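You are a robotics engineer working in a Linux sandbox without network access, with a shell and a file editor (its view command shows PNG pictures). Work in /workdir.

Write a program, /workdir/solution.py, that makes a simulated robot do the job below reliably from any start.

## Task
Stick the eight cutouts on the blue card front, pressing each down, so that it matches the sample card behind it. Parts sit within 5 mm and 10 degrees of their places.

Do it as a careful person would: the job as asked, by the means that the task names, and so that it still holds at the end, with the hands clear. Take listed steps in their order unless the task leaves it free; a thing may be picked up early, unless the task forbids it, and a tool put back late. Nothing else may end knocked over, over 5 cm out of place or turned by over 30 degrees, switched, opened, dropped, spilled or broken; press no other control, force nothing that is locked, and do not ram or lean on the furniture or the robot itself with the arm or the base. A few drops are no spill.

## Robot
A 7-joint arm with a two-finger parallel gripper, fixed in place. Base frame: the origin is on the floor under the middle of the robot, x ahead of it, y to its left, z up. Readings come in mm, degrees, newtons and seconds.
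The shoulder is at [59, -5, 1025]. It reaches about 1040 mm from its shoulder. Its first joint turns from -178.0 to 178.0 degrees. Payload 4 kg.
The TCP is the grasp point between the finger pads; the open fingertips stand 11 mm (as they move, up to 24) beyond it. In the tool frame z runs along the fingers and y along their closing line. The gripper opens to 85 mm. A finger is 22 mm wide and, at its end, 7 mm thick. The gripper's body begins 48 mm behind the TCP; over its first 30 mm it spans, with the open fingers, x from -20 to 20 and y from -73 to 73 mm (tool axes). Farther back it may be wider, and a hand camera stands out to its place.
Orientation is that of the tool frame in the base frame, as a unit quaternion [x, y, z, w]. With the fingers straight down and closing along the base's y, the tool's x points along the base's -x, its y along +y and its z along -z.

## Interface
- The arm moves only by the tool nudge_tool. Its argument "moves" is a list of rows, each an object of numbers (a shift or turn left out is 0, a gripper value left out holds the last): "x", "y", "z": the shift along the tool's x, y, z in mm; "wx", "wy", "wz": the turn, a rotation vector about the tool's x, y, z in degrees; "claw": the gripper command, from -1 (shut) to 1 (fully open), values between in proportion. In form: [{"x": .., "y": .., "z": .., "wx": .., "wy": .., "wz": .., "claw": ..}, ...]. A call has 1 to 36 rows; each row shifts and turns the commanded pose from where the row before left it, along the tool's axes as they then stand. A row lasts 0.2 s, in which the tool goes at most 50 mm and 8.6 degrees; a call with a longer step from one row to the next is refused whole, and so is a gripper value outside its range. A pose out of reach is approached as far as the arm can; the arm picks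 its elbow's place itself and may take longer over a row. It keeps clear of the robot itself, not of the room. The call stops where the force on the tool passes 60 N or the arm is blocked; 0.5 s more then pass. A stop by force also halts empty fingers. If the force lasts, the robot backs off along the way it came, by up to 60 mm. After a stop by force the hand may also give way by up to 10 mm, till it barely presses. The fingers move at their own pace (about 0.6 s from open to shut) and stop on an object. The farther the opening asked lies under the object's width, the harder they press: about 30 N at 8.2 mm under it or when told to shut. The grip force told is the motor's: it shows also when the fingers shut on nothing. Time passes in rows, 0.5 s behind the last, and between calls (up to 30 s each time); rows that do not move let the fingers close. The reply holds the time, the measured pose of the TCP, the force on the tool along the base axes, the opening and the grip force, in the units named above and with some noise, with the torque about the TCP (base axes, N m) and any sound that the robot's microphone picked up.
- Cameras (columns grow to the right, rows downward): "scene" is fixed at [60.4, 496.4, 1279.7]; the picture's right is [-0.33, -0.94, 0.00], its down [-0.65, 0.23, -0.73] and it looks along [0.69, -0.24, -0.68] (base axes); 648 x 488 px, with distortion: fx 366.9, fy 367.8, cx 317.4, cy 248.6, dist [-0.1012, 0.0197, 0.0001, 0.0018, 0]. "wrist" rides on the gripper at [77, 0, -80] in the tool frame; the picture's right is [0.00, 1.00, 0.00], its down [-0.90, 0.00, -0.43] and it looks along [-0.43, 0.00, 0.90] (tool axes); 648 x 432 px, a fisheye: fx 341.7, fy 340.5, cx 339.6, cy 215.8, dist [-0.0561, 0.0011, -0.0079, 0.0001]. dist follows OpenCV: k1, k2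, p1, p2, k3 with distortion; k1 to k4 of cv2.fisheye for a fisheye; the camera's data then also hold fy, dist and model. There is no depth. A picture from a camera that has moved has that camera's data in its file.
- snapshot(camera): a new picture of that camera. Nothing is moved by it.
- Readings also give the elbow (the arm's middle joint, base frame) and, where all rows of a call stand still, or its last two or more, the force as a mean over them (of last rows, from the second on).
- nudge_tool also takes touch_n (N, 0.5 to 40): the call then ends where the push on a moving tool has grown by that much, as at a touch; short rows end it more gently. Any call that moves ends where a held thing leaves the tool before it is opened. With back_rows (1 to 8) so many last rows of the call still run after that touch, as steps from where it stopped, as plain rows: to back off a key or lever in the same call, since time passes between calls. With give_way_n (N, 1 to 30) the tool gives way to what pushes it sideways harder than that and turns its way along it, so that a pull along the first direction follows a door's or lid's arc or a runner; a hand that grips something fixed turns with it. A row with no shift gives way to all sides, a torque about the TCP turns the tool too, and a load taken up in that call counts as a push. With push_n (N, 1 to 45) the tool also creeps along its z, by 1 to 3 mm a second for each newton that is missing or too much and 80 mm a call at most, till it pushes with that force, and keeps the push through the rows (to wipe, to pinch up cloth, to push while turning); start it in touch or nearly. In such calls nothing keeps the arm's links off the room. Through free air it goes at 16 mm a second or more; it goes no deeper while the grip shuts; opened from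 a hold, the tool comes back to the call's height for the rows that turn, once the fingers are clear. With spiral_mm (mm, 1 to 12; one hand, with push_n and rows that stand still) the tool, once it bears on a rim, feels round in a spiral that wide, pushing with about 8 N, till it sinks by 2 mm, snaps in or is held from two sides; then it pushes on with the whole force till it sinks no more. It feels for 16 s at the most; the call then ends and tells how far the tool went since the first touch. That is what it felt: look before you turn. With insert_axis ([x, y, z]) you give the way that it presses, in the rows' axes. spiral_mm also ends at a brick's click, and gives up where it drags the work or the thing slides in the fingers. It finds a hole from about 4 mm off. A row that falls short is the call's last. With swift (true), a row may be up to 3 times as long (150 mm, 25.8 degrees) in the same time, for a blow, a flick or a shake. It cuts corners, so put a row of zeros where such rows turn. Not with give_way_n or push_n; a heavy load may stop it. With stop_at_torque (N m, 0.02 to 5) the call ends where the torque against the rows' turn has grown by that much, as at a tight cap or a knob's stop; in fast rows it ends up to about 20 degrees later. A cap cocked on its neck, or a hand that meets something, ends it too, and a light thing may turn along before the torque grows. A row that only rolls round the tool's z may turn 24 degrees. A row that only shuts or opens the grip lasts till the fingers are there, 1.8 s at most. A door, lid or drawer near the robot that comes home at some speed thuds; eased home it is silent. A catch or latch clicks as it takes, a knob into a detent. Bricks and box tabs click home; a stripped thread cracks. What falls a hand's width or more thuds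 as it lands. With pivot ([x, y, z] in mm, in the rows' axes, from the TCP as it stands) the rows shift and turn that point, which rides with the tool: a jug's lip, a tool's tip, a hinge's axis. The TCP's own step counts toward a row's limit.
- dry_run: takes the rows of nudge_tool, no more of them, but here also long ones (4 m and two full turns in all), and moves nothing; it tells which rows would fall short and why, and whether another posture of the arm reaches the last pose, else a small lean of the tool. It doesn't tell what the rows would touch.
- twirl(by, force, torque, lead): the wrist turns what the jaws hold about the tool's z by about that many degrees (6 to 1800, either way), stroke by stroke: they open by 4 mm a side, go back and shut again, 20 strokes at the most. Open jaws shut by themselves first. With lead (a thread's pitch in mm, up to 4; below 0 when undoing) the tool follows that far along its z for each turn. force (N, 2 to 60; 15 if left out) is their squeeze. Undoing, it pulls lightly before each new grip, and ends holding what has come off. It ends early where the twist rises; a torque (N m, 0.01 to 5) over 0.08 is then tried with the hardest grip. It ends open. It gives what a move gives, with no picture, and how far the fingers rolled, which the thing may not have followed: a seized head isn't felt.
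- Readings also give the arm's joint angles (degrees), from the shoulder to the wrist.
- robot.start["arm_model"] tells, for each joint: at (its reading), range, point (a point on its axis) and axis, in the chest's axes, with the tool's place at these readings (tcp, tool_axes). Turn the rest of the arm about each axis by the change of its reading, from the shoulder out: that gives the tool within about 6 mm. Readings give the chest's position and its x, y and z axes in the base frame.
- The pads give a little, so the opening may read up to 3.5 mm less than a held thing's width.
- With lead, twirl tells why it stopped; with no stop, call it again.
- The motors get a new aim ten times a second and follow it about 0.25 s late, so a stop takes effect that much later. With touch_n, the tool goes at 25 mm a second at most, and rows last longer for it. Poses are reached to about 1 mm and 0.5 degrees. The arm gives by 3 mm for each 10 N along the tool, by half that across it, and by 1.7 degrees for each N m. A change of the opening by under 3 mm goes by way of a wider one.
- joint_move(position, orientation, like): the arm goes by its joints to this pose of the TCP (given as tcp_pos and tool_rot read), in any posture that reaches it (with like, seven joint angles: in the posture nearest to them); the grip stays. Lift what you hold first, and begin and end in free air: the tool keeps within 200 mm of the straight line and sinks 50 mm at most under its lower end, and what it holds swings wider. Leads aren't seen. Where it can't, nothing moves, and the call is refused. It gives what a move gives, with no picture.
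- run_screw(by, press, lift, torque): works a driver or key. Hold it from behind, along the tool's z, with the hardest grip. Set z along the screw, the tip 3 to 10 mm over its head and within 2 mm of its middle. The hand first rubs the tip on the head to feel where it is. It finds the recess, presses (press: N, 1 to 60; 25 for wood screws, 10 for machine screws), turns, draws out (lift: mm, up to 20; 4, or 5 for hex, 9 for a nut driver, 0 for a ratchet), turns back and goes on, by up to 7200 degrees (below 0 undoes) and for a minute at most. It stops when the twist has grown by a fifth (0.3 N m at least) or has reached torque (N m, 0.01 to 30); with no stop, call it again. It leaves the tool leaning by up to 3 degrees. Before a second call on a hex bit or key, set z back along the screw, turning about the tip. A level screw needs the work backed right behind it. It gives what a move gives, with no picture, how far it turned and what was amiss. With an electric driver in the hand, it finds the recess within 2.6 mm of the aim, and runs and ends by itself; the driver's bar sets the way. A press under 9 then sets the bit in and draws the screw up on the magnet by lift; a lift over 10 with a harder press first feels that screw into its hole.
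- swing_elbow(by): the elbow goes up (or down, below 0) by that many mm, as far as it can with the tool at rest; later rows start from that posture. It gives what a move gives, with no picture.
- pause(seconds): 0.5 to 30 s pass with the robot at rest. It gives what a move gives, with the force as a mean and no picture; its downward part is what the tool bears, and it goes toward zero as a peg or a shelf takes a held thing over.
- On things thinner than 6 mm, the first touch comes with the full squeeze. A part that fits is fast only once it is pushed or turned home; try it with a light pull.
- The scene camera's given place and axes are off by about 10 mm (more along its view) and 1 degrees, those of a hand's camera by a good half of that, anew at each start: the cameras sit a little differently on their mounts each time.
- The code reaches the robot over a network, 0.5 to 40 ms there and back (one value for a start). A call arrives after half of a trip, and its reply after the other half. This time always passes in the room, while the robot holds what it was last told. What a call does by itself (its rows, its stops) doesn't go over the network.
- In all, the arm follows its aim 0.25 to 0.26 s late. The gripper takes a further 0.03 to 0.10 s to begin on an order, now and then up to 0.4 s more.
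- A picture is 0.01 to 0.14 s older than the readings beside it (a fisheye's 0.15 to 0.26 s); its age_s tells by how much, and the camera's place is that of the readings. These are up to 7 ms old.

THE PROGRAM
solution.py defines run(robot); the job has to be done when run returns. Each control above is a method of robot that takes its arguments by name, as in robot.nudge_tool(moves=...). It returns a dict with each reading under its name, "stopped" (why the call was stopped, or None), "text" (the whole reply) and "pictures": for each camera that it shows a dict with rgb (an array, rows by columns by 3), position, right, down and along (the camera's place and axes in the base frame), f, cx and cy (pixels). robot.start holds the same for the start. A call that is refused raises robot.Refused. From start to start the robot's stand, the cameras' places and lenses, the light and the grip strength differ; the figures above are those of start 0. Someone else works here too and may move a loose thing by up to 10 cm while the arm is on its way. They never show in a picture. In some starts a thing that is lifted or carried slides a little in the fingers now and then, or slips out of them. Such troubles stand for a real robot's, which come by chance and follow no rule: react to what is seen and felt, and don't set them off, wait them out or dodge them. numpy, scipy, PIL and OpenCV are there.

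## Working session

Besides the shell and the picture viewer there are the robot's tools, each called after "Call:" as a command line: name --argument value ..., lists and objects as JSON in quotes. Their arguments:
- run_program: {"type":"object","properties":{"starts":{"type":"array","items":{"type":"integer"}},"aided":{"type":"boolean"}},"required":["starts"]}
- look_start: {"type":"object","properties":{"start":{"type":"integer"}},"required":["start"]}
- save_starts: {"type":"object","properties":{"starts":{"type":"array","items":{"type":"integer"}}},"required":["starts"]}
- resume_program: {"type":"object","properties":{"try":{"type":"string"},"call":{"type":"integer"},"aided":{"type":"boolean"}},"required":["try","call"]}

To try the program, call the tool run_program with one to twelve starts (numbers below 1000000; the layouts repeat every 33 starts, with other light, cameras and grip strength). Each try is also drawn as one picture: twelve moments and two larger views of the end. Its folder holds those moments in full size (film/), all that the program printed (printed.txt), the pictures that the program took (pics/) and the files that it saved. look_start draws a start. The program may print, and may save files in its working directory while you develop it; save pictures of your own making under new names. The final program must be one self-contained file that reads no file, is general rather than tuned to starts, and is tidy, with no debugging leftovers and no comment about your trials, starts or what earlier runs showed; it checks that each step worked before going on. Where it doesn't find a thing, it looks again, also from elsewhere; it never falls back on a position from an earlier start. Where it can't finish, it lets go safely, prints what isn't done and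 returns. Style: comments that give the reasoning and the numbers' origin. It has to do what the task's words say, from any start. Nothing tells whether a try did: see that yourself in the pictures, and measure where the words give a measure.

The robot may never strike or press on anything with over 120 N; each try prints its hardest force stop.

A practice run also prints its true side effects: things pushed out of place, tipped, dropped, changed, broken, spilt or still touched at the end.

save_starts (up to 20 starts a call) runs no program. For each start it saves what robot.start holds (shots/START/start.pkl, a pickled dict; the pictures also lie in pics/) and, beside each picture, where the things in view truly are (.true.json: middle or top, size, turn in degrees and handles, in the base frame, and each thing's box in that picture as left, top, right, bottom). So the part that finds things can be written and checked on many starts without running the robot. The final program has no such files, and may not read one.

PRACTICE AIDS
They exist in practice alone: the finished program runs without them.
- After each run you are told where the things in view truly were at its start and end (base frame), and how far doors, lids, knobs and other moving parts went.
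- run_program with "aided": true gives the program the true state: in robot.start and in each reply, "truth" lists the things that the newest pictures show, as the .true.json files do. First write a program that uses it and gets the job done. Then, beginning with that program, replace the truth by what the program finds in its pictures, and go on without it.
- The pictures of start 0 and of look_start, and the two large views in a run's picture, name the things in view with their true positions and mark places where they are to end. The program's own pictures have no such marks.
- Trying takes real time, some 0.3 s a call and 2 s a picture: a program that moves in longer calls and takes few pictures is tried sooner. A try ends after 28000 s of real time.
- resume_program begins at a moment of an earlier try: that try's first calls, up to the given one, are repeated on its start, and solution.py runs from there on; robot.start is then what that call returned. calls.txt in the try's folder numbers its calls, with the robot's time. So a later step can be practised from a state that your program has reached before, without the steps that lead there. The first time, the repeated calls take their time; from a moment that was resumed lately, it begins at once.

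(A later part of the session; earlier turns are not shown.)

Call:
run_program --starts '[2,7,8,15,18,31,1,11]' --aided true

```text
start 2: the program ran to its end; ended at 266 s after 222 calls; force stops 0; side effects: none; picture: runs/014_start2/film.png
truly, at the start (base frame, mm): sand bank cutout middle [290.0, 481.0, 759.0], turned -45.0 degrees; wave cutout middle [594.0, 177.0, 759.0], turned -45.0 degrees; turtle body cutout middle [632.0, 251.0, 759.0], turned -45.0 degrees; seaweed cutout middle [696.0, 187.0, 759.0], turned -45.0 degrees; fish cutout middle [374.0, 502.0, 759.0], turned -45.0 degrees; turtle shell cutout middle [311.0, 566.0, 759.0], turned -45.0 degrees; greeting cutout middle [392.0, 583.0, 759.0], turned -45.0 degrees; seashell cutout middle [703.0, 286.0, 759.0], turned -45.0 degrees; blue card front middle [474.0, 361.0, 750.0], turned -45.0 degrees; card project board middle [509.0, 396.0, 748.0], turned -45.0 degrees; sample card middle [583.0, 470.0, 807.0], turned -45.0 degrees
truly, at the end (base frame, mm): sand bank cutout middle [441.0, 331.0, 754.0], turned -46.0 degrees; wave cutout middle [505.0, 392.0, 754.0], turned -45.0 degrees; turtle body cutout middle [474.0, 364.0, 754.0], turned -33.0 degrees; seaweed cutout middle [426.0, 408.0, 754.0], turned -41.0 degrees; fish cutout middle [519.0, 322.0, 754.0], turned -45.0 degrees; turtle shell cutout middle [471.0, 369.0, 760.0], turned -33.0 degrees; greeting cutout middle [420.0, 352.0, 760.0], turned -45.0 degrees; seashell cutout middle [479.0, 295.0, 760.0], turned -45.0 degrees; blue card front middle [474.0, 361.0, 750.0], turned -45.0 degrees; card project board middle [509.0, 396.0, 748.0], turned -45.0 degrees; sample card middle [583.0, 470.0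, 807.0], turned -45.0 degrees
touch [474.9 362.3 775. ] [-0.4, -1.2, 0.5]
sand bank t0 w(27.9, 27.9, 6) over w27.9 [-0.8 -0.6  1.1] 0.0 6 touch 0.0 end [-1.7  1.3  0. ] -1.0
wave cuto t0 w(22.9, 22.9, 1) over w22.9 [-2.  -1.8  0.4] 0.0 0 touch 0.5 end [-2.3 -2.3  0. ] 0.0
turtle bo t0 w(71.5, 71.5, 3) over w71.5 [-0.2 -0.5  1.3] 0.0 3 touch 1.1 end [ 0.7 -1.4  0. ] 0.0
seaweed c t0 w(14.8, 14.8, 1) over w14.8 [0.5 0.  0.2] 5.0 1 touch 1.1 end [-0.1 -1.3  0. ] 4.0
fish cuto t0 w(19.1, 19.1, 2) over w19.1 [ 0.3 -0.2  0.8] 0.0 2 touch -0.4 end [0.4 0.3 0. ] 0.0
turtle sh t0 w(35.8, 35.8, 5) over w35.8 [0.9 0.6 1.7] 0.0 5 touch 0.3 end [1.8 0.8 0. ] 0.0
greeting  t0 w(17.9, 17.9, 3) over w17.9 [1.3 0.3 0.3] 0.0 4 touch 1.8 end [2.3 0.1 0. ] 0.0
seashell  t0 w(20.0, 20.0, 2) over w20.0 [-1.1  1.2  1. ] -1.0 2 touch -0.7 end [0.2 2.8 0. ] 0.0

start 7: the program ran to its end; ended at 273 s after 222 calls; force stops 0; side effects: none; picture: runs/014_start7/film.png
truly, at the start (base frame, mm): sand bank cutout middle [361.0, 410.0, 759.0], turned -45.0 degrees; wave cutout middle [665.0, 106.0, 759.0], turned -45.0 degrees; turtle body cutout middle [703.0, 181.0, 759.0], turned -45.0 degrees; seaweed cutout middle [767.0, 116.0, 759.0], turned -45.0 degrees; fish cutout middle [445.0, 432.0, 759.0], turned -45.0 degrees; turtle shell cutout middle [382.0, 495.0, 759.0], turned -45.0 degrees; greeting cutout middle [463.0, 513.0, 759.0], turned -45.0 degrees; seashell cutout middle [774.0, 215.0, 759.0], turned -45.0 degrees; blue card front middle [544.0, 290.0, 750.0], turned -45.0 degrees; card project board middle [580.0, 325.0, 748.0], turned -45.0 degrees
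truly, at the end (base frame, mm): sand bank cutout middle [515.0, 260.0, 754.0], turned -45.0 degrees; wave cutout middle [577.0, 322.0, 754.0], turned -46.0 degrees; turtle body cutout middle [545.0, 296.0, 754.0], turned -34.0 degrees; seaweed cutout middle [497.0, 337.0, 754.0], turned -42.0 degrees; fish cutout middle [589.0, 250.0, 754.0], turned -45.0 degrees; turtle shell cutout middle [541.0, 298.0, 760.0], turned -34.0 degrees; greeting cutout middle [489.0, 281.0, 760.0], turned -45.0 degrees; seashell cutout middle [552.0, 220.0, 760.0], turned -44.0 degrees; blue card front middle [545.0, 290.0, 750.0], turned -45.0 degrees; card project board middle [580.0, 325.0, 748.0], turned -45.0 degrees; sample card middle [654.0, 399.0, 807.0], turned -45.0 degrees
touch [544.  292.  774.9] [0.4, -0.3, 0.0]
sand bank t0 w(28.0, 28.0, 7) over w28.0 [0.3 1.1 1.7] -1.0 7 touch 0.0 end [1.3 0.3 0. ] 0.0
wave cuto t0 w(22.8, 22.8, 3) over w22.8 [-1.1 -0.7  1.6] -1.0 3 touch 0.4 end [-1.3 -0.3  0. ] -1.0
turtle bo t0 w(71.3, 71.3, 2) over w71.3 [-0.5 -0.   0.5] 0.0 2 touch 0.6 end [0.7 1.6 0. ] -1.0
seaweed c t0 w(15.1, 15.1, 2) over w14.4 [ 0.8 -0.4  0.7] 4.0 2 touch -0.4 end [-1.1 -1.3  0. ] 3.0
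fish cuto t0 w(19.0, 19.0, 2) over w19.0 [ 0.5 -0.4  0.2] 0.0 2 touch 0.7 end [-0.6 -0.7  0. ] 0.0
turtle sh t0 w(36.0, 36.0, 3) over w36.0 [0.1 0.4 0.9] 0.0 4 touch 0.2 end [0.8 0.8 0. ] -1.0
greeting  t0 w(18.5, 18.5, 6) over w18.5 [0.7 0.4 0.8] 0.0 6 touch 0.0 end [-0.7 -0.9  0. ] 0.0
seashell  t7 w(20.1, 20.1, 1) over w20.1 [ 0.6 -0.8 -0.1] 1.0 1 touch -0.2 end [ 2.2 -1.2  0. ] 1.0

start 8: the program ran to its end; ended at 282 s after 242 calls; force stops 0; side effects: none; picture: runs/014_start8/film.png
truly, at the start (base frame, mm): sand bank cutout middle [361.0, 339.0, 759.0], turned -45.0 degrees; wave cutout middle [665.0, 35.0, 759.0], turned -45.0 degrees; turtle body cutout middle [703.0, 110.0, 759.0], turned -45.0 degrees; seaweed cutout middle [767.0, 46.0, 759.0], turned -45.0 degrees; fish cutout middle [445.0, 361.0, 759.0], turned -45.0 degrees; turtle shell cutout middle [382.0, 424.0, 759.0], turned -45.0 degrees; greeting cutout middle [463.0, 442.0, 759.0], turned -45.0 degrees; seashell cutout middle [774.0, 145.0, 759.0], turned -45.0 degrees
truly, at the end (base frame, mm): sand bank cutout middle [516.0, 190.0, 754.0], turned -46.0 degrees; wave cutout middle [576.0, 251.0, 754.0], turned -45.0 degrees; turtle body cutout middle [546.0, 223.0, 754.0], turned -33.0 degrees; seaweed cutout middle [499.0, 268.0, 754.0], turned -42.0 degrees; fish cutout middle [589.0, 179.0, 754.0], turned -45.0 degrees; turtle shell cutout middle [541.0, 225.0, 760.0], turned -33.0 degrees; greeting cutout middle [490.0, 211.0, 760.0], turned -45.0 degrees; seashell cutout middle [549.0, 153.0, 760.0], turned -45.0 degrees; blue card front middle [545.0, 219.0, 750.0], turned -45.0 degrees; card project board middle [580.0, 255.0, 748.0],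 turned -45.0 degrees; sample card middle [654.0, 328.0, 807.0], turned -45.0 degrees
touch [545.1 217.9 774.8] [0.0, 0.2, 0.1]
sand bank t0 w(28.0, 28.0, 5) over w28.0 [0.4 0.9 1.3] -1.0 5 touch 0.7 end [1.3 2.3 0. ] -1.0
wave cuto t0 w(22.7, 22.7, 2) over w22.7 [-0.5 -0.6  1.2] -1.0 2 touch 0.0 end [-2.3 -0.3  0. ] 0.0
turtle bo t0 w(71.6, 71.6, 1) over w71.6 [-0.2  0.4 -0.2] 0.0 0 touch -0.1 end [-0.3 -1.4  0. ] 0.0
seaweed c t0 w(15.0, 15.0, 3) over w15.0 [ 1.  -1.4  0.9] 4.0 3 touch -0.4 end [ 3.9 -1.3  0. ] 4.0
seaweed c t0 w(14.2, 14.2, 1) over w14.2 [0.  0.2 0.4] 3.0 0 touch -0.3 end [0.9 0.7 0. ] 3.0
fish cuto t0 w(19.0, 19.0, 2) over w19.0 [-0.7 -0.7  0.4] 0.0 2 touch -0.1 end [-1.6 -0.7  0. ] -1.0
turtle sh t0 w(35.9, 35.9, 1) over w35.9 [-0.3  0.2  0.9] 0.0 1 touch 0.5 end [-0.2 -1.2  0. ] 0.0
greeting  t0 w(18.0, 18.0, 0) over w18.0 [0.3 0.3 0.9] 0.0 0 touch -0.4 end [1.3 1.1 0. ] 0.0
seashell  t4 w(19.8, 19.8, 2) over w19.8 [-0.9  0.6  0.9] 0.0 2 touch -0.1 end [-0.8  2.8  0. ] 0.0

start 15: the program ran to its end; ended at 277 s after 238 calls; force stops 0; side effects: none; picture: runs/014_start15/film.png
truly, at the start (base frame, mm): sand bank cutout middle [396.0, 375.0, 759.0], turned -45.0 degrees; wave cutout middle [700.0, 71.0, 759.0], turned -45.0 degrees; turtle body cutout middle [739.0, 145.0, 759.0], turned -45.0 degrees; seaweed cutout middle [802.0, 81.0, 759.0], turned -45.0 degrees; fish cutout middle [480.0, 396.0, 759.0], turned -45.0 degrees; turtle shell cutout middle [417.0, 460.0, 759.0], turned -45.0 degrees; greeting cutout middle [499.0, 477.0, 759.0], turned -45.0 degrees; seashell cutout middle [809.0, 180.0, 759.0], turned -45.0 degrees
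truly, at the end (base frame, mm): sand bank cutout middle [549.0, 224.0, 754.0], turned -45.0 degrees; wave cutout middle [612.0, 289.0, 754.0], turned -45.0 degrees; turtle body cutout middle [579.0, 259.0, 754.0], turned -33.0 degrees; seaweed cutout middle [535.0, 303.0, 754.0], turned -40.0 degrees; fish cutout middle [625.0, 218.0, 754.0], turned -44.0 degrees; turtle shell cutout middle [576.0, 261.0, 760.0], turned -34.0 degrees; greeting cutout middle [526.0, 246.0, 760.0], turned -45.0 degrees; seashell cutout middle [585.0, 187.0, 760.0], turned -44.0 degrees; blue card front middle [581.0, 255.0, 750.0], turned -45.0 degrees; card project board middle [615.0, 290.0, 748.0], turned -45.0 degrees; sample card middle [689.0, 364.0, 807.0], turned -45.0 degrees
touch [579.3 253.6 774.8] [-0.2, -0.5, 1.8]
STOP stopped in row 3: the held thing left the tool; the commanded pose is now the measured one
LOST sand bank t0 w(27.6, 27.6, 4) over w17.6 [  2.    2.2 -21.5] -2.0 0 ([551.0, 226.0, 754.0], -47.0, 0)
([551.0, 226.0, 754.0], -47.0, 0)
sand bank t0 w(27.5, 27.5, 0) over w27.5 [-0.1 -0.7 -0.1] 0.0 0 touch 0.1 end [-0.7  0.3  0. ] 0.0
wave cuto t0 w(22.6, 22.6, 0) over w22.6 [-0.6 -0.1  0.2] 1.0 0 touch 0.9 end [-1.3  0.7  0. ] 0.0
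turtle bo t0 w(71.4, 71.4, 3) over w71.4 [ 0.6 -0.5  1.7] 0.0 4 touch 0.4 end [-0.3 -0.4  0. ] 0.0
seaweed c t6 w(14.8, 14.8, 1) over w14.8 [1.3 0.3 0.5] 4.0 1 touch 0.6 end [ 2.9 -0.3  0. ] 5.0
fish cuto t0 w(19.5, 19.5, 7) over w19.5 [0.4 1.7 1.3] 1.0 7 touch 0.0 end [0.4 2.3 0. ] 1.0
turtle sh t0 w(36.2, 36.2, 2) over w36.2 [-0.4 -0.5  0.3] 0.0 3 touch 0.2 end [ 0.8 -1.2  0. ] -1.0
greeting  t0 w(17.9, 17.9, 1) over w17.9 [0.1 0.7 0. ] 0.0 0 touch 0.0 end [2.3 0.1 0. ] 0.0
seashell  t13 w(19.9, 19.9, 3) over w19.9 [-0.6  0.1  0.8] 0.0 3 touch -0.4 end [0.2 0.8 0. ] 1.0

start 18: the program ran to its end; ended at 264 s after 222 calls; force stops 0; side effects: none; picture: runs/014_start18/film.png
truly, at the start (base frame, mm): sand bank cutout middle [325.0, 445.0, 759.0], turned -45.0 degrees; wave cutout middle [629.0, 141.0, 759.0], turned -45.0 degrees; turtle body cutout middle [668.0, 216.0, 759.0], turned -45.0 degrees; seaweed cutout middle [731.0, 152.0, 759.0], turned -45.0 degrees; fish cutout middle [410.0, 467.0, 759.0], turned -45.0 degrees; turtle shell cutout middle [346.0, 530.0, 759.0], turned -45.0 degrees; greeting cutout middle [428.0, 548.0, 759.0], turned -45.0 degrees; seashell cutout middle [739.0, 251.0, 759.0], turned -45.0 degrees; blue card front middle [509.0, 325.0, 750.0], turned -45.0 degrees; card project board middle [544.0, 361.0, 748.0], turned -45.0 degrees; sample card middle [618.0, 434.0, 807.0], turned -45.0 degrees
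truly, at the end (base frame, mm): sand bank cutout middle [477.0, 294.0, 754.0], turned -46.0 degrees; wave cutout middle [543.0, 358.0, 754.0], turned -45.0 degrees; turtle body cutout middle [508.0, 329.0, 754.0], turned -33.0 degrees; seaweed cutout middle [462.0, 372.0, 754.0], turned -40.0 degrees; fish cutout middle [553.0, 287.0, 754.0], turned -44.0 degrees; turtle shell cutout middle [504.0, 333.0, 760.0], turned -34.0 degrees; greeting cutout middle [452.0, 316.0, 760.0], turned -45.0 degrees; seashell cutout middle [516.0, 256.0, 760.0], turned -45.0 degrees; blue card front middle [510.0, 326.0, 750.0], turned -45.0 degrees; card project board middle [545.0, 361.0, 748.0], turned -45.0 degrees; sample card middle [618.0, 435.0, 807.0], turned -45.0 degrees
touch [508.  323.8 774.8] [0.2, -0.1, 0.9]
sand bank t0 w(28.2, 28.2, 4) over w28.2 [-0.3  0.7  1. ] 0.0 4 touch -0.2 end [-0.7  0.3  0. ] -1.0
wave cuto t0 w(22.4, 22.4, 0) over w22.4 [0.2 0.7 0.1] 0.0 0 touch -0.6 end [ 1.7 -0.3  0. ] 0.0
turtle bo t0 w(71.7, 71.7, 1) over w71.7 [-0.6 -0.5  0.5] 0.0 1 touch 0.0 end [-0.3 -0.4  0. ] 0.0
seaweed c t0 w(14.7, 14.7, 1) over w14.7 [ 0.1 -0.7  1. ] 5.0 1 touch 0.6 end [-0.1 -1.3  0. ] 5.0
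fish cuto t0 w(19.2, 19.2, 2) over w19.2 [0.2 0.8 1.2] 0.0 2 touch 0.6 end [-1.6  1.3  0. ] 1.0
turtle sh t0 w(35.9, 35.9, 3) over w35.9 [-0.7 -0.9  0.1] 0.0 3 touch 0.1 end [-0.2  0.8  0. ] -1.0
greeting  t0 w(18.4, 18.4, 0) over w18.4 [-0.2  0.6  0. ] 0.0 0 touch 0.0 end [-0.7  0.1  0. ] 0.0
seashell  t2 w(19.8, 19.8, 2) over w19.8 [-0.7  0.2  0. ] 0.0 2 touch -0.2 end [ 2.2 -0.2  0. ] 0.0

start 31: the program ran to its end; ended at 285 s after 238 calls; force stops 0; side effects: none; picture: runs/014_start31/film.png
truly, at the start (base frame, mm): sand bank cutout middle [361.0, 410.0, 759.0], turned -45.0 degrees; wave cutout middle [665.0, 106.0, 759.0], turned -45.0 degrees; turtle body cutout middle [703.0, 181.0, 759.0], turned -45.0 degrees; seaweed cutout middle [767.0, 116.0, 759.0], turned -45.0 degrees; fish cutout middle [445.0, 432.0, 759.0], turned -45.0 degrees; turtle shell cutout middle [382.0, 495.0, 759.0], turned -45.0 degrees; greeting cutout middle [463.0, 513.0, 759.0], turned -45.0 degrees; seashell cutout middle [774.0, 215.0, 759.0], turned -45.0 degrees
truly, at the end (base frame, mm): sand bank cutout middle [513.0, 262.0, 754.0], turned -45.0 degrees; wave cutout middle [577.0, 321.0, 754.0], turned -44.0 degrees; turtle body cutout middle [546.0, 295.0, 754.0], turned -33.0 degrees; seaweed cutout middle [498.0, 340.0, 754.0], turned -40.0 degrees; fish cutout middle [589.0, 251.0, 754.0], turned -45.0 degrees; turtle shell cutout middle [540.0, 298.0, 760.0], turned -33.0 degrees; greeting cutout middle [490.0, 280.0, 760.0], turned -45.0 degrees; seashell cutout middle [549.0, 220.0, 760.0], turned -44.0 degrees; blue card front middle [545.0, 290.0, 750.0], turned -45.0 degrees; card project board middle [580.0, 325.0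, 748.0], turned -45.0 degrees; sample card middle [654.0, 399.0, 807.0], turned -45.0 degrees
touch [544.9 291.3 774.8] [0.5, 0.3, 0.5]
sand bank t0 w(28.0, 28.0, 0) over w28.0 [-0.8  0.6  0.1] -1.0 0 touch -0.1 end [-1.7  2.3  0. ] 0.0
wave cuto t0 w(23.3, 23.3, 7) over w23.3 [-2.  -1.3  1.2] 1.0 7 touch 0.5 end [-1.3 -2.3  0. ] 1.0
turtle bo t0 w(71.5, 71.5, 1) over w71.5 [-0.9 -0.2  0.3] 0.0 1 touch 0.4 end [0.7 0.6 0. ] 0.0
seaweed c t0 w(14.9, 14.9, 1) over w14.9 [-0.2  1.3  1. ] 4.0 1 touch 0.2 end [-0.1  0.7  0. ] 5.0
fish cuto t0 w(19.2, 19.2, 3) over w19.2 [-1.1 -0.3 -0.4] 0.0 1 touch -0.1 end [-1.6 -0.7  0. ] 0.0
STOP stopped in row 8: the held thing left the tool; the commanded pose is now the measured one
LOST turtle sh t0 w(36.0, 36.0, 2) over w27.0 [-119.4  147.8  -16.9] -11.0 10 ([419.0, 448.0, 756.0], -44.0, 10)
([419.0, 448.0, 756.0], -44.0, 10)
turtle sh t0 w(35.8, 35.8, 11) over w35.8 [0.1 0.9 0.4] 1.0 11 touch 1.4 end [-1.2  0.8  0. ] 0.0
greeting  t0 w(18.0, 18.0, 0) over w18.0 [ 0.6 -0.6  0.4] 0.0 0 touch 1.6 end [ 1.3 -0.9  0. ] 0.0
seashell  t7 w(20.1, 20.1, 2) over w20.1 [ 0.2 -0.5  0.1] 1.0 2 touch 0.0 end [-0.8 -1.2  0. ] 1.0

start 1: the program ran to its end; ended at 271 s after 222 calls; force stops 0; side effects: none; picture: runs/014_start1/film.png
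truly, at the start (base frame, mm): sand bank cutout middle [325.0, 445.0, 759.0], turned -45.0 degrees; wave cutout middle [629.0, 141.0, 759.0], turned -45.0 degrees; turtle body cutout middle [668.0, 216.0, 759.0], turned -45.0 degrees; seaweed cutout middle [731.0, 152.0, 759.0], turned -45.0 degrees; fish cutout middle [410.0, 467.0, 759.0], turned -45.0 degrees; turtle shell cutout middle [346.0, 530.0, 759.0], turned -45.0 degrees; greeting cutout middle [428.0, 548.0, 759.0], turned -45.0 degrees; seashell cutout middle [739.0, 251.0, 759.0], turned -45.0 degrees; blue card front middle [509.0, 325.0, 750.0], turned -45.0 degrees; card project board middle [544.0, 361.0, 748.0], turned -45.0 degrees
truly, at the end (base frame, mm): sand bank cutout middle [479.0, 296.0, 754.0], turned -45.0 degrees; wave cutout middle [541.0, 357.0, 754.0], turned -45.0 degrees; turtle body cutout middle [510.0, 329.0, 754.0], turned -33.0 degrees; seaweed cutout middle [462.0, 373.0, 754.0], turned -40.0 degrees; fish cutout middle [554.0, 286.0, 754.0], turned -45.0 degrees; turtle shell cutout middle [504.0, 333.0, 760.0], turned -33.0 degrees; greeting cutout middle [452.0, 316.0, 760.0], turned -45.0 degrees; seashell cutout middle [515.0, 257.0, 760.0], turned -44.0 degrees; blue card front middle [510.0, 326.0, 750.0], turned -45.0 degrees; card project board middle [545.0, 361.0, 748.0], turned -45.0 degrees; sample card middle [618.0, 435.0, 807.0], turned -45.0 degrees
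touch [509.2 325.6 775.1] [1.0, 0.2, 0.9]
sand bank t0 w(28.0, 28.0, 2) over w28.0 [0.5 1.  0.2] 0.0 2 touch 0.6 end [0.3 1.3 0. ] 0.0
wave cuto t0 w(22.9, 22.9, 5) over w22.9 [-1.3 -0.9  0.8] 0.0 5 touch 0.5 end [-0.3 -1.3  0. ] 0.0
turtle bo t0 w(71.9, 71.9, 2) over w71.9 [ 0.6 -0.   1.1] 0.0 2 touch 0.5 end [ 0.7 -0.4  0. ] 0.0
seaweed c t0 w(14.9, 14.9, 0) over w14.9 [ 0.5 -0.3 -0.2] 4.0 1 touch -0.3 end [-0.1 -0.3  0. ] 5.0
fish cuto t0 w(19.3, 19.3, 2) over w19.3 [-0.4  0.3  0.3] 0.0 2 touch -0.3 end [0.4 0.3 0. ] 0.0
turtle sh t0 w(35.9, 35.9, 1) over w35.9 [-0.2  0.3 -0.2] 0.0 1 touch 0.1 end [-0.2  0.8  0. ] 0.0
greeting  t0 w(17.8, 17.8, 2) over w17.8 [-0.6 -0.4  1.2] 0.0 1 touch 0.1 end [-0.7  0.1  0. ] 0.0
seashell  t2 w(20.2, 20.2, 3) over w20.2 [-0.3  0.4  0.4] 0.0 3 touch 0.3 end [1.2 0.8 0. ] 1.0

start 11: the program ran to its end; ended at 262 s after 222 calls; force stops 0; side effects: none; picture: runs/014_start11/film.png
truly, at the start (base frame, mm): sand bank cutout middle [290.0, 481.0, 759.0], turned -45.0 degrees; wave cutout middle [594.0, 177.0, 759.0], turned -45.0 degrees; turtle body cutout middle [632.0, 251.0, 759.0], turned -45.0 degrees; seaweed cutout middle [696.0, 187.0, 759.0], turned -45.0 degrees; fish cutout middle [374.0, 502.0, 759.0], turned -45.0 degrees; turtle shell cutout middle [311.0, 566.0, 759.0], turned -45.0 degrees; greeting cutout middle [392.0, 583.0, 759.0], turned -45.0 degrees; seashell cutout middle [703.0, 286.0, 759.0], turned -45.0 degrees; blue card front middle [474.0, 361.0, 750.0], turned -45.0 degrees; card project board middle [509.0, 396.0, 748.0], turned -45.0 degrees
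truly, at the end (base frame, mm): sand bank cutout middle [444.0, 330.0, 754.0], turned -46.0 degrees; wave cutout middle [506.0, 393.0, 754.0], turned -44.0 degrees; turtle body cutout middle [475.0, 366.0, 754.0], turned -33.0 degrees; seaweed cutout middle [429.0, 409.0, 754.0], turned -41.0 degrees; fish cutout middle [520.0, 321.0, 754.0], turned -45.0 degrees; turtle shell cutout middle [470.0, 368.0, 760.0], turned -33.0 degrees; greeting cutout middle [418.0, 352.0, 760.0], turned -45.0 degrees; seashell cutout middle [480.0, 293.0, 760.0], turned -45.0 degrees; blue card front middle [474.0, 361.0, 750.0], turned -45.0 degrees; card project board middle [509.0, 396.0, 748.0], turned -45.0 degrees; sample card middle [583.0, 470.0, 807.0], turned -45.0 degrees
touch [474.5 361.5 774.7] [0.2, -0.4, 0.6]
sand bank t0 w(27.9, 27.9, 3) over w27.9 [0.6 0.4 0.7] -1.0 2 touch 1.0 end [0.3 0.3 0. ] -1.0
wave cuto t0 w(22.8, 22.8, 5) over w22.8 [-0.9 -1.5  1.2] 0.0 5 touch -0.3 end [-1.3 -0.3  0. ] 1.0
turtle bo t0 w(71.6, 71.6, 2) over w71.6 [ 0.1 -0.6  0.8] 0.0 2 touch 0.5 end [0.7 0.6 0. ] 0.0
seaweed c t0 w(14.6, 14.6, 1) over w14.6 [2.1 0.7 0.4] 3.0 1 touch -0.1 end [ 2.9 -0.3  0. ] 4.0
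fish cuto t0 w(19.3, 19.3, 1) over w19.3 [ 0.1  0.1 -0.2] 0.0 1 touch -0.4 end [ 0.4 -0.7  0. ] 0.0
turtle sh t0 w(36.0, 36.0, 2) over w36.0 [ 0.3 -0.2  0.1] 0.0 2 touch 0.5 end [ 0.8 -0.2  0. ] 0.0
greeting  t0 w(18.1, 18.1, 0) over w18.1 [-0.9  0.6  0. ] 0.0 0 touch -0.2 end [-0.7  0.1  0. ] 0.0
seashell  t0 w(20.1, 20.1, 1) over w20.1 [0.6 0.7 0. ] 0.0 2 touch -0.1 end [1.2 0.8 0. ] 0.0
```

```bash
cd /workdir; du -sh runs/014_start2/*; cat > dev/data.py <<'E'
import pickle,glob,cv2,numpy as np
def load(run):
    L=[]
    for f in sorted(glob.glob(f'/workdir/runs/{run}/log*.pkl'),key=lambda s:(len(s),s)): L+=pickle.load(open(f,'rb'))
    for e in L:
        e['pic']['rgb']=cv2.imdecode(e['pic']['rgb'],1)
        if e.get('truth') is not None: e['T']={t['name']:t for t in e['truth']}
    return L
def sheet(ims,cols,path,labels=None):
    h=max(i.shape[0] for i in ims); w=max(i.shape[1] for i in ims); rows=-(-len(ims)//cols)
    S=np.zeros((rows*h,cols*w,3),np.uint8)
    for k,i in enumerate(ims):
        i=np.ascontiguousarray(np.clip(i,0,255).astype(np.uint8))
        if i.ndim==2: i=np.dstack([i]*3)
        if labels: cv2.putText(i,str(labels[k]),(3,14),0,.45,(255,0,255),1)
        S[k//cols*h:k//cols*h+i.shape[0],k%cols*w:k%cols*w+i.shape[1]]=i
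    cv2.imwrite(path,S[...,::-1])
RUNS=['014_start%d'%s for s in (2,7,8,15,18,31,1,11)]
E
python - <<'E'
import sys; sys.path.insert(0,'dev')
from data import *
L=load('014_start2'); print([e['tag'] for e in L])
sheet([e['pic']['rgb'] for e in L[:12]],3,'pics/a.png',[e['tag'] for e in L[:12]])
E
```

```text
8.0K	runs/014_start2/calls.txt
1.8M	runs/014_start2/film
1004K	runs/014_start2/film.png
11M	runs/014_start2/log0.pkl
11M	runs/014_start2/log1.pkl
21M	runs/014_start2/pics
4.0K	runs/014_start2/printed.txt
8.0K	runs/014_start2/solution.py
['card', 'cal', 'cal', 'cal', 'cal', 'sample', 'sample', 'survey', 'survey', 'cal', 'sand bank cutout hover', 'sand bank cutout low', 'sand bank cutout lifted', 'sand bank cutout over', 'sand bank cutout released', 'sand bank cutout top', 'wave cutout hover', 'wave cutout low', 'wave cutout lifted', 'wave cutout over', 'wave cutout released', 'wave cutout top', 'turtle body cutout hover', 'turtle body cutout low', 'turtle body cutout lifted', 'turtle body cutout over', 'turtle body cutout released', 'turtle body cutout top', 'seaweed cutout hover', 'seaweed cutout low', 'seaweed cutout lifted', 'seaweed cutout over', 'seaweed cutout released', 'seaweed cutout top', 'fish cutout hover', 'fish cutout low', 'fish cutout lifted', 'fish cutout over', 'fish cutout released', 'fish cutout top', 'turtle shell cutout hover', 'turtle shell cutout low', 'turtle shell cutout lifted', 'turtle shell cutout over', 'turtle shell cutout released', 'turtle shell cutout top', 'greeting cutout hover', 'greeting cutout low', 'greeting cutout lifted', 'greeting cutout over', 'greeting cutout released', 'greeting cutout top', 'seashell cutout hover', 'seashell cutout low', 'seashell cutout lifted', 'seashell cutout over', 'seashell cutout released', 'seashell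 cutout top', 'end']
```

View /workdir/pics/a.png

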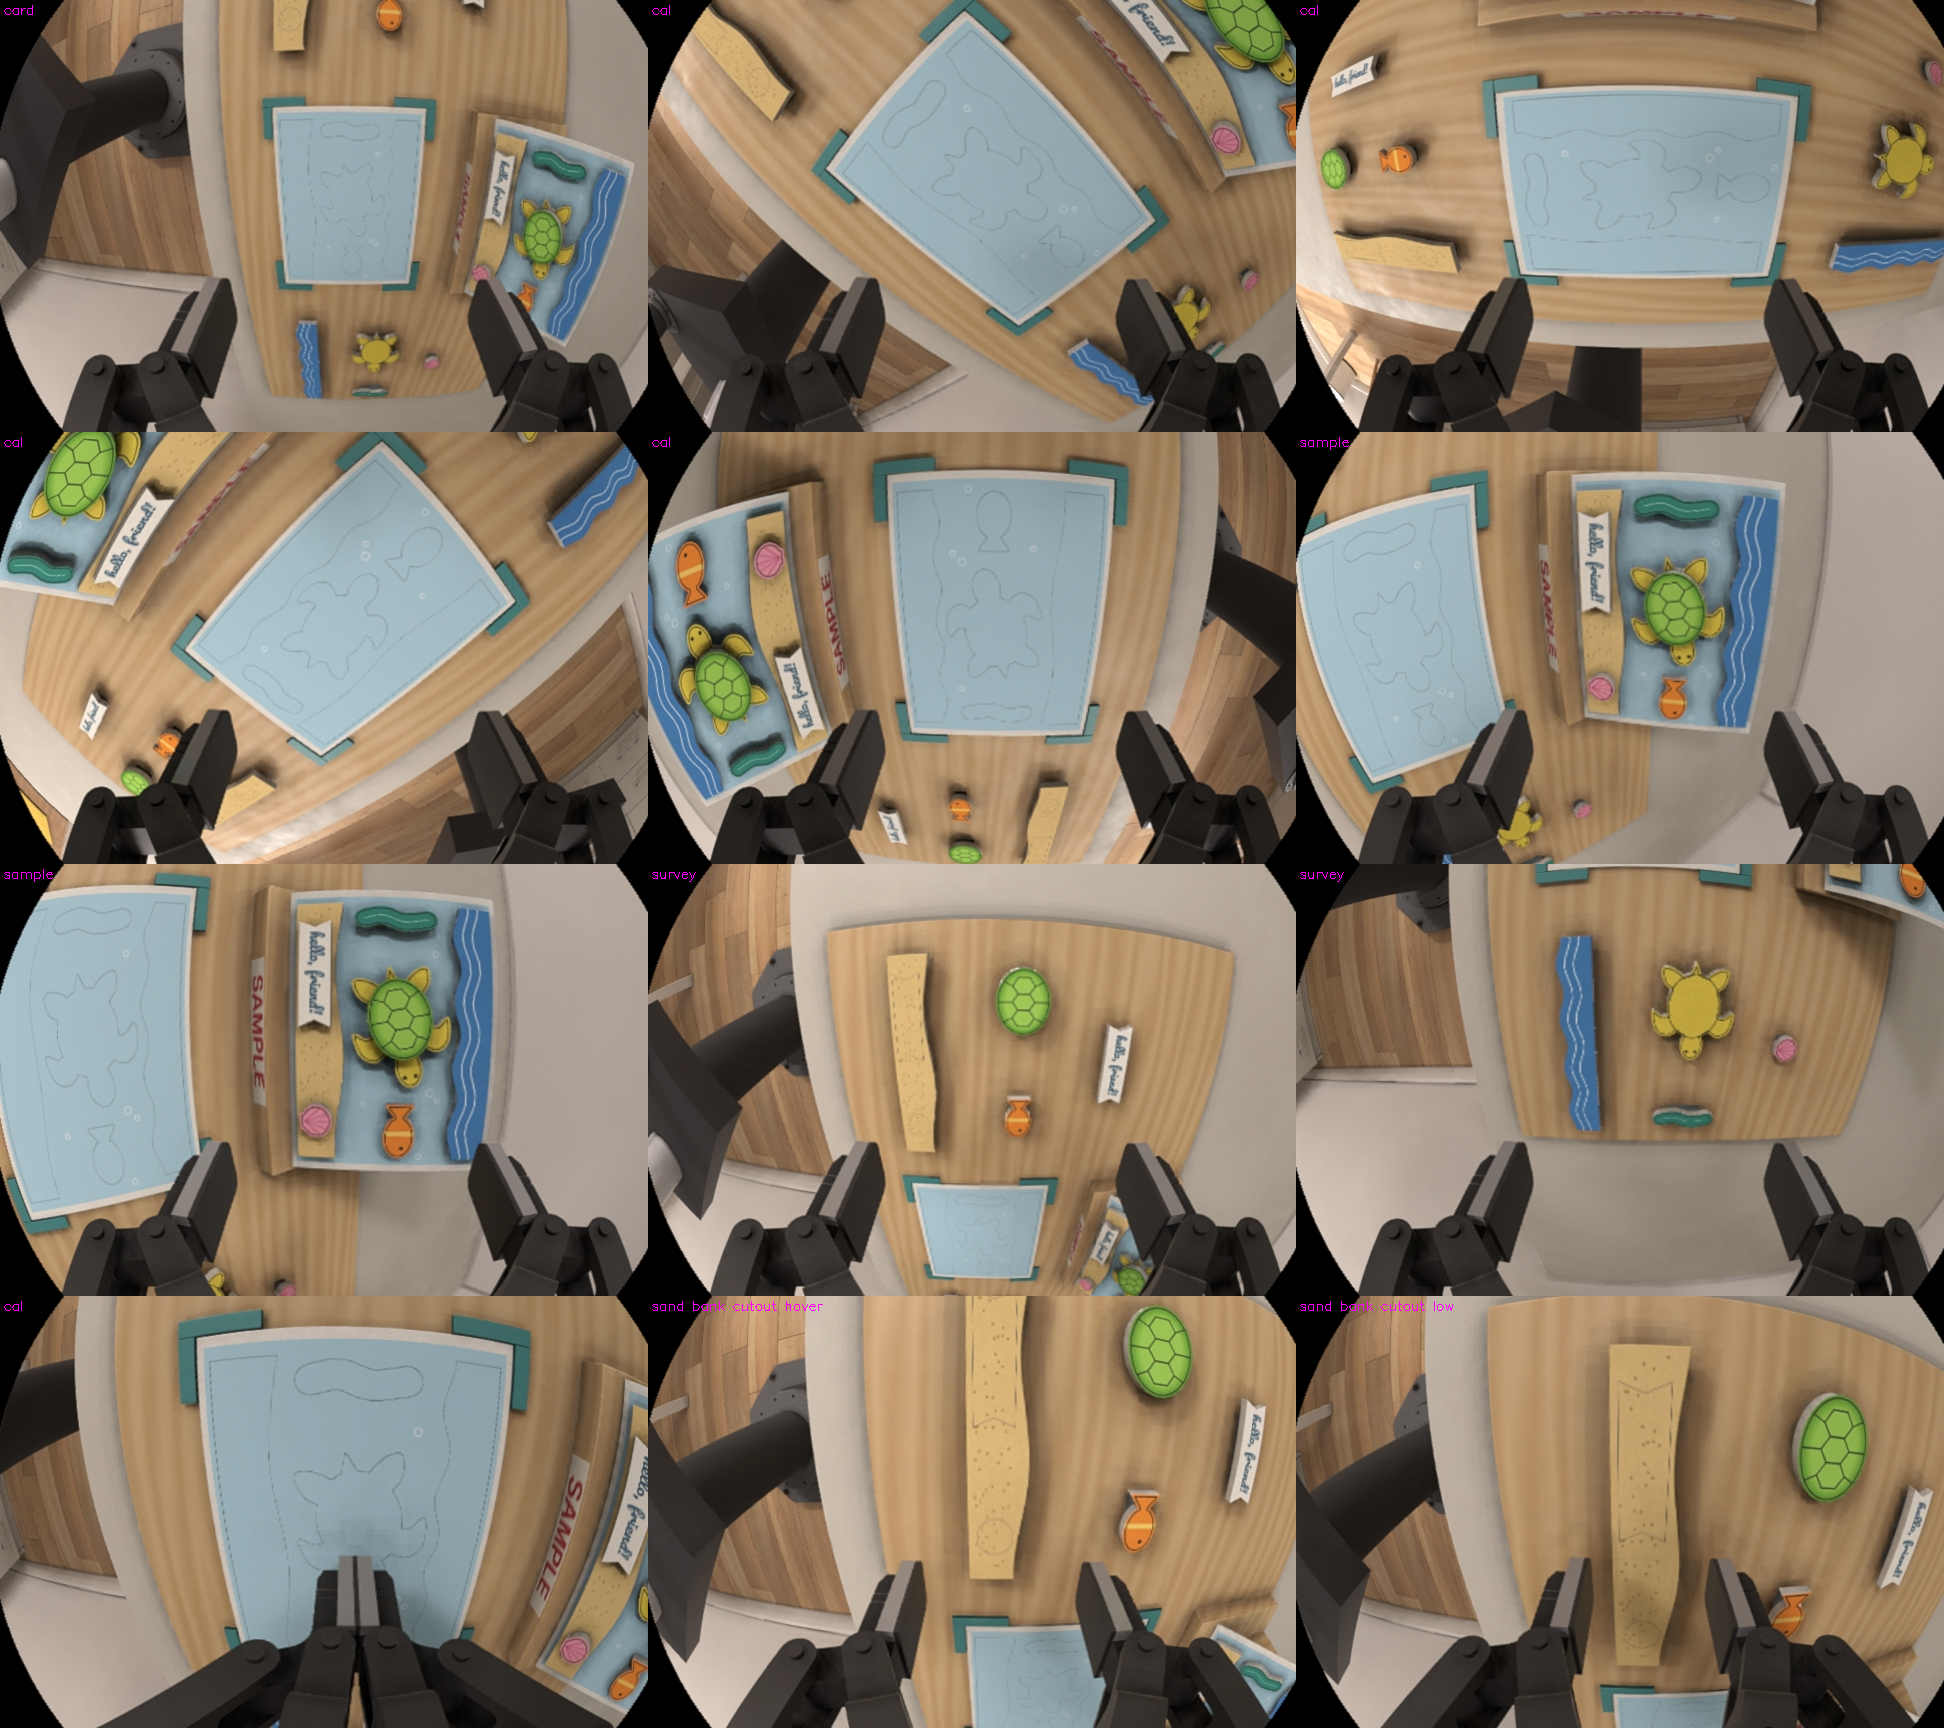

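```bash
cd /workdir; python - <<'E'
import sys; sys.path.insert(0,'dev')
from data import *
L=load('014_start8')
E=L[10:58]
sheet([e['pic']['rgb'][60:400,170:500] for e in E],6,'pics/a.png',[e['tag'] for e in E])
ims=[];lab=[]
for r in RUNS:
    L=load(r)
    for i in (6,7,8): ims.append(L[i]['pic']['rgb'][:340,130:600]); lab.append(r)
sheet(ims,6,'pics/b.png',lab)
E
```

```text
(no output)
```

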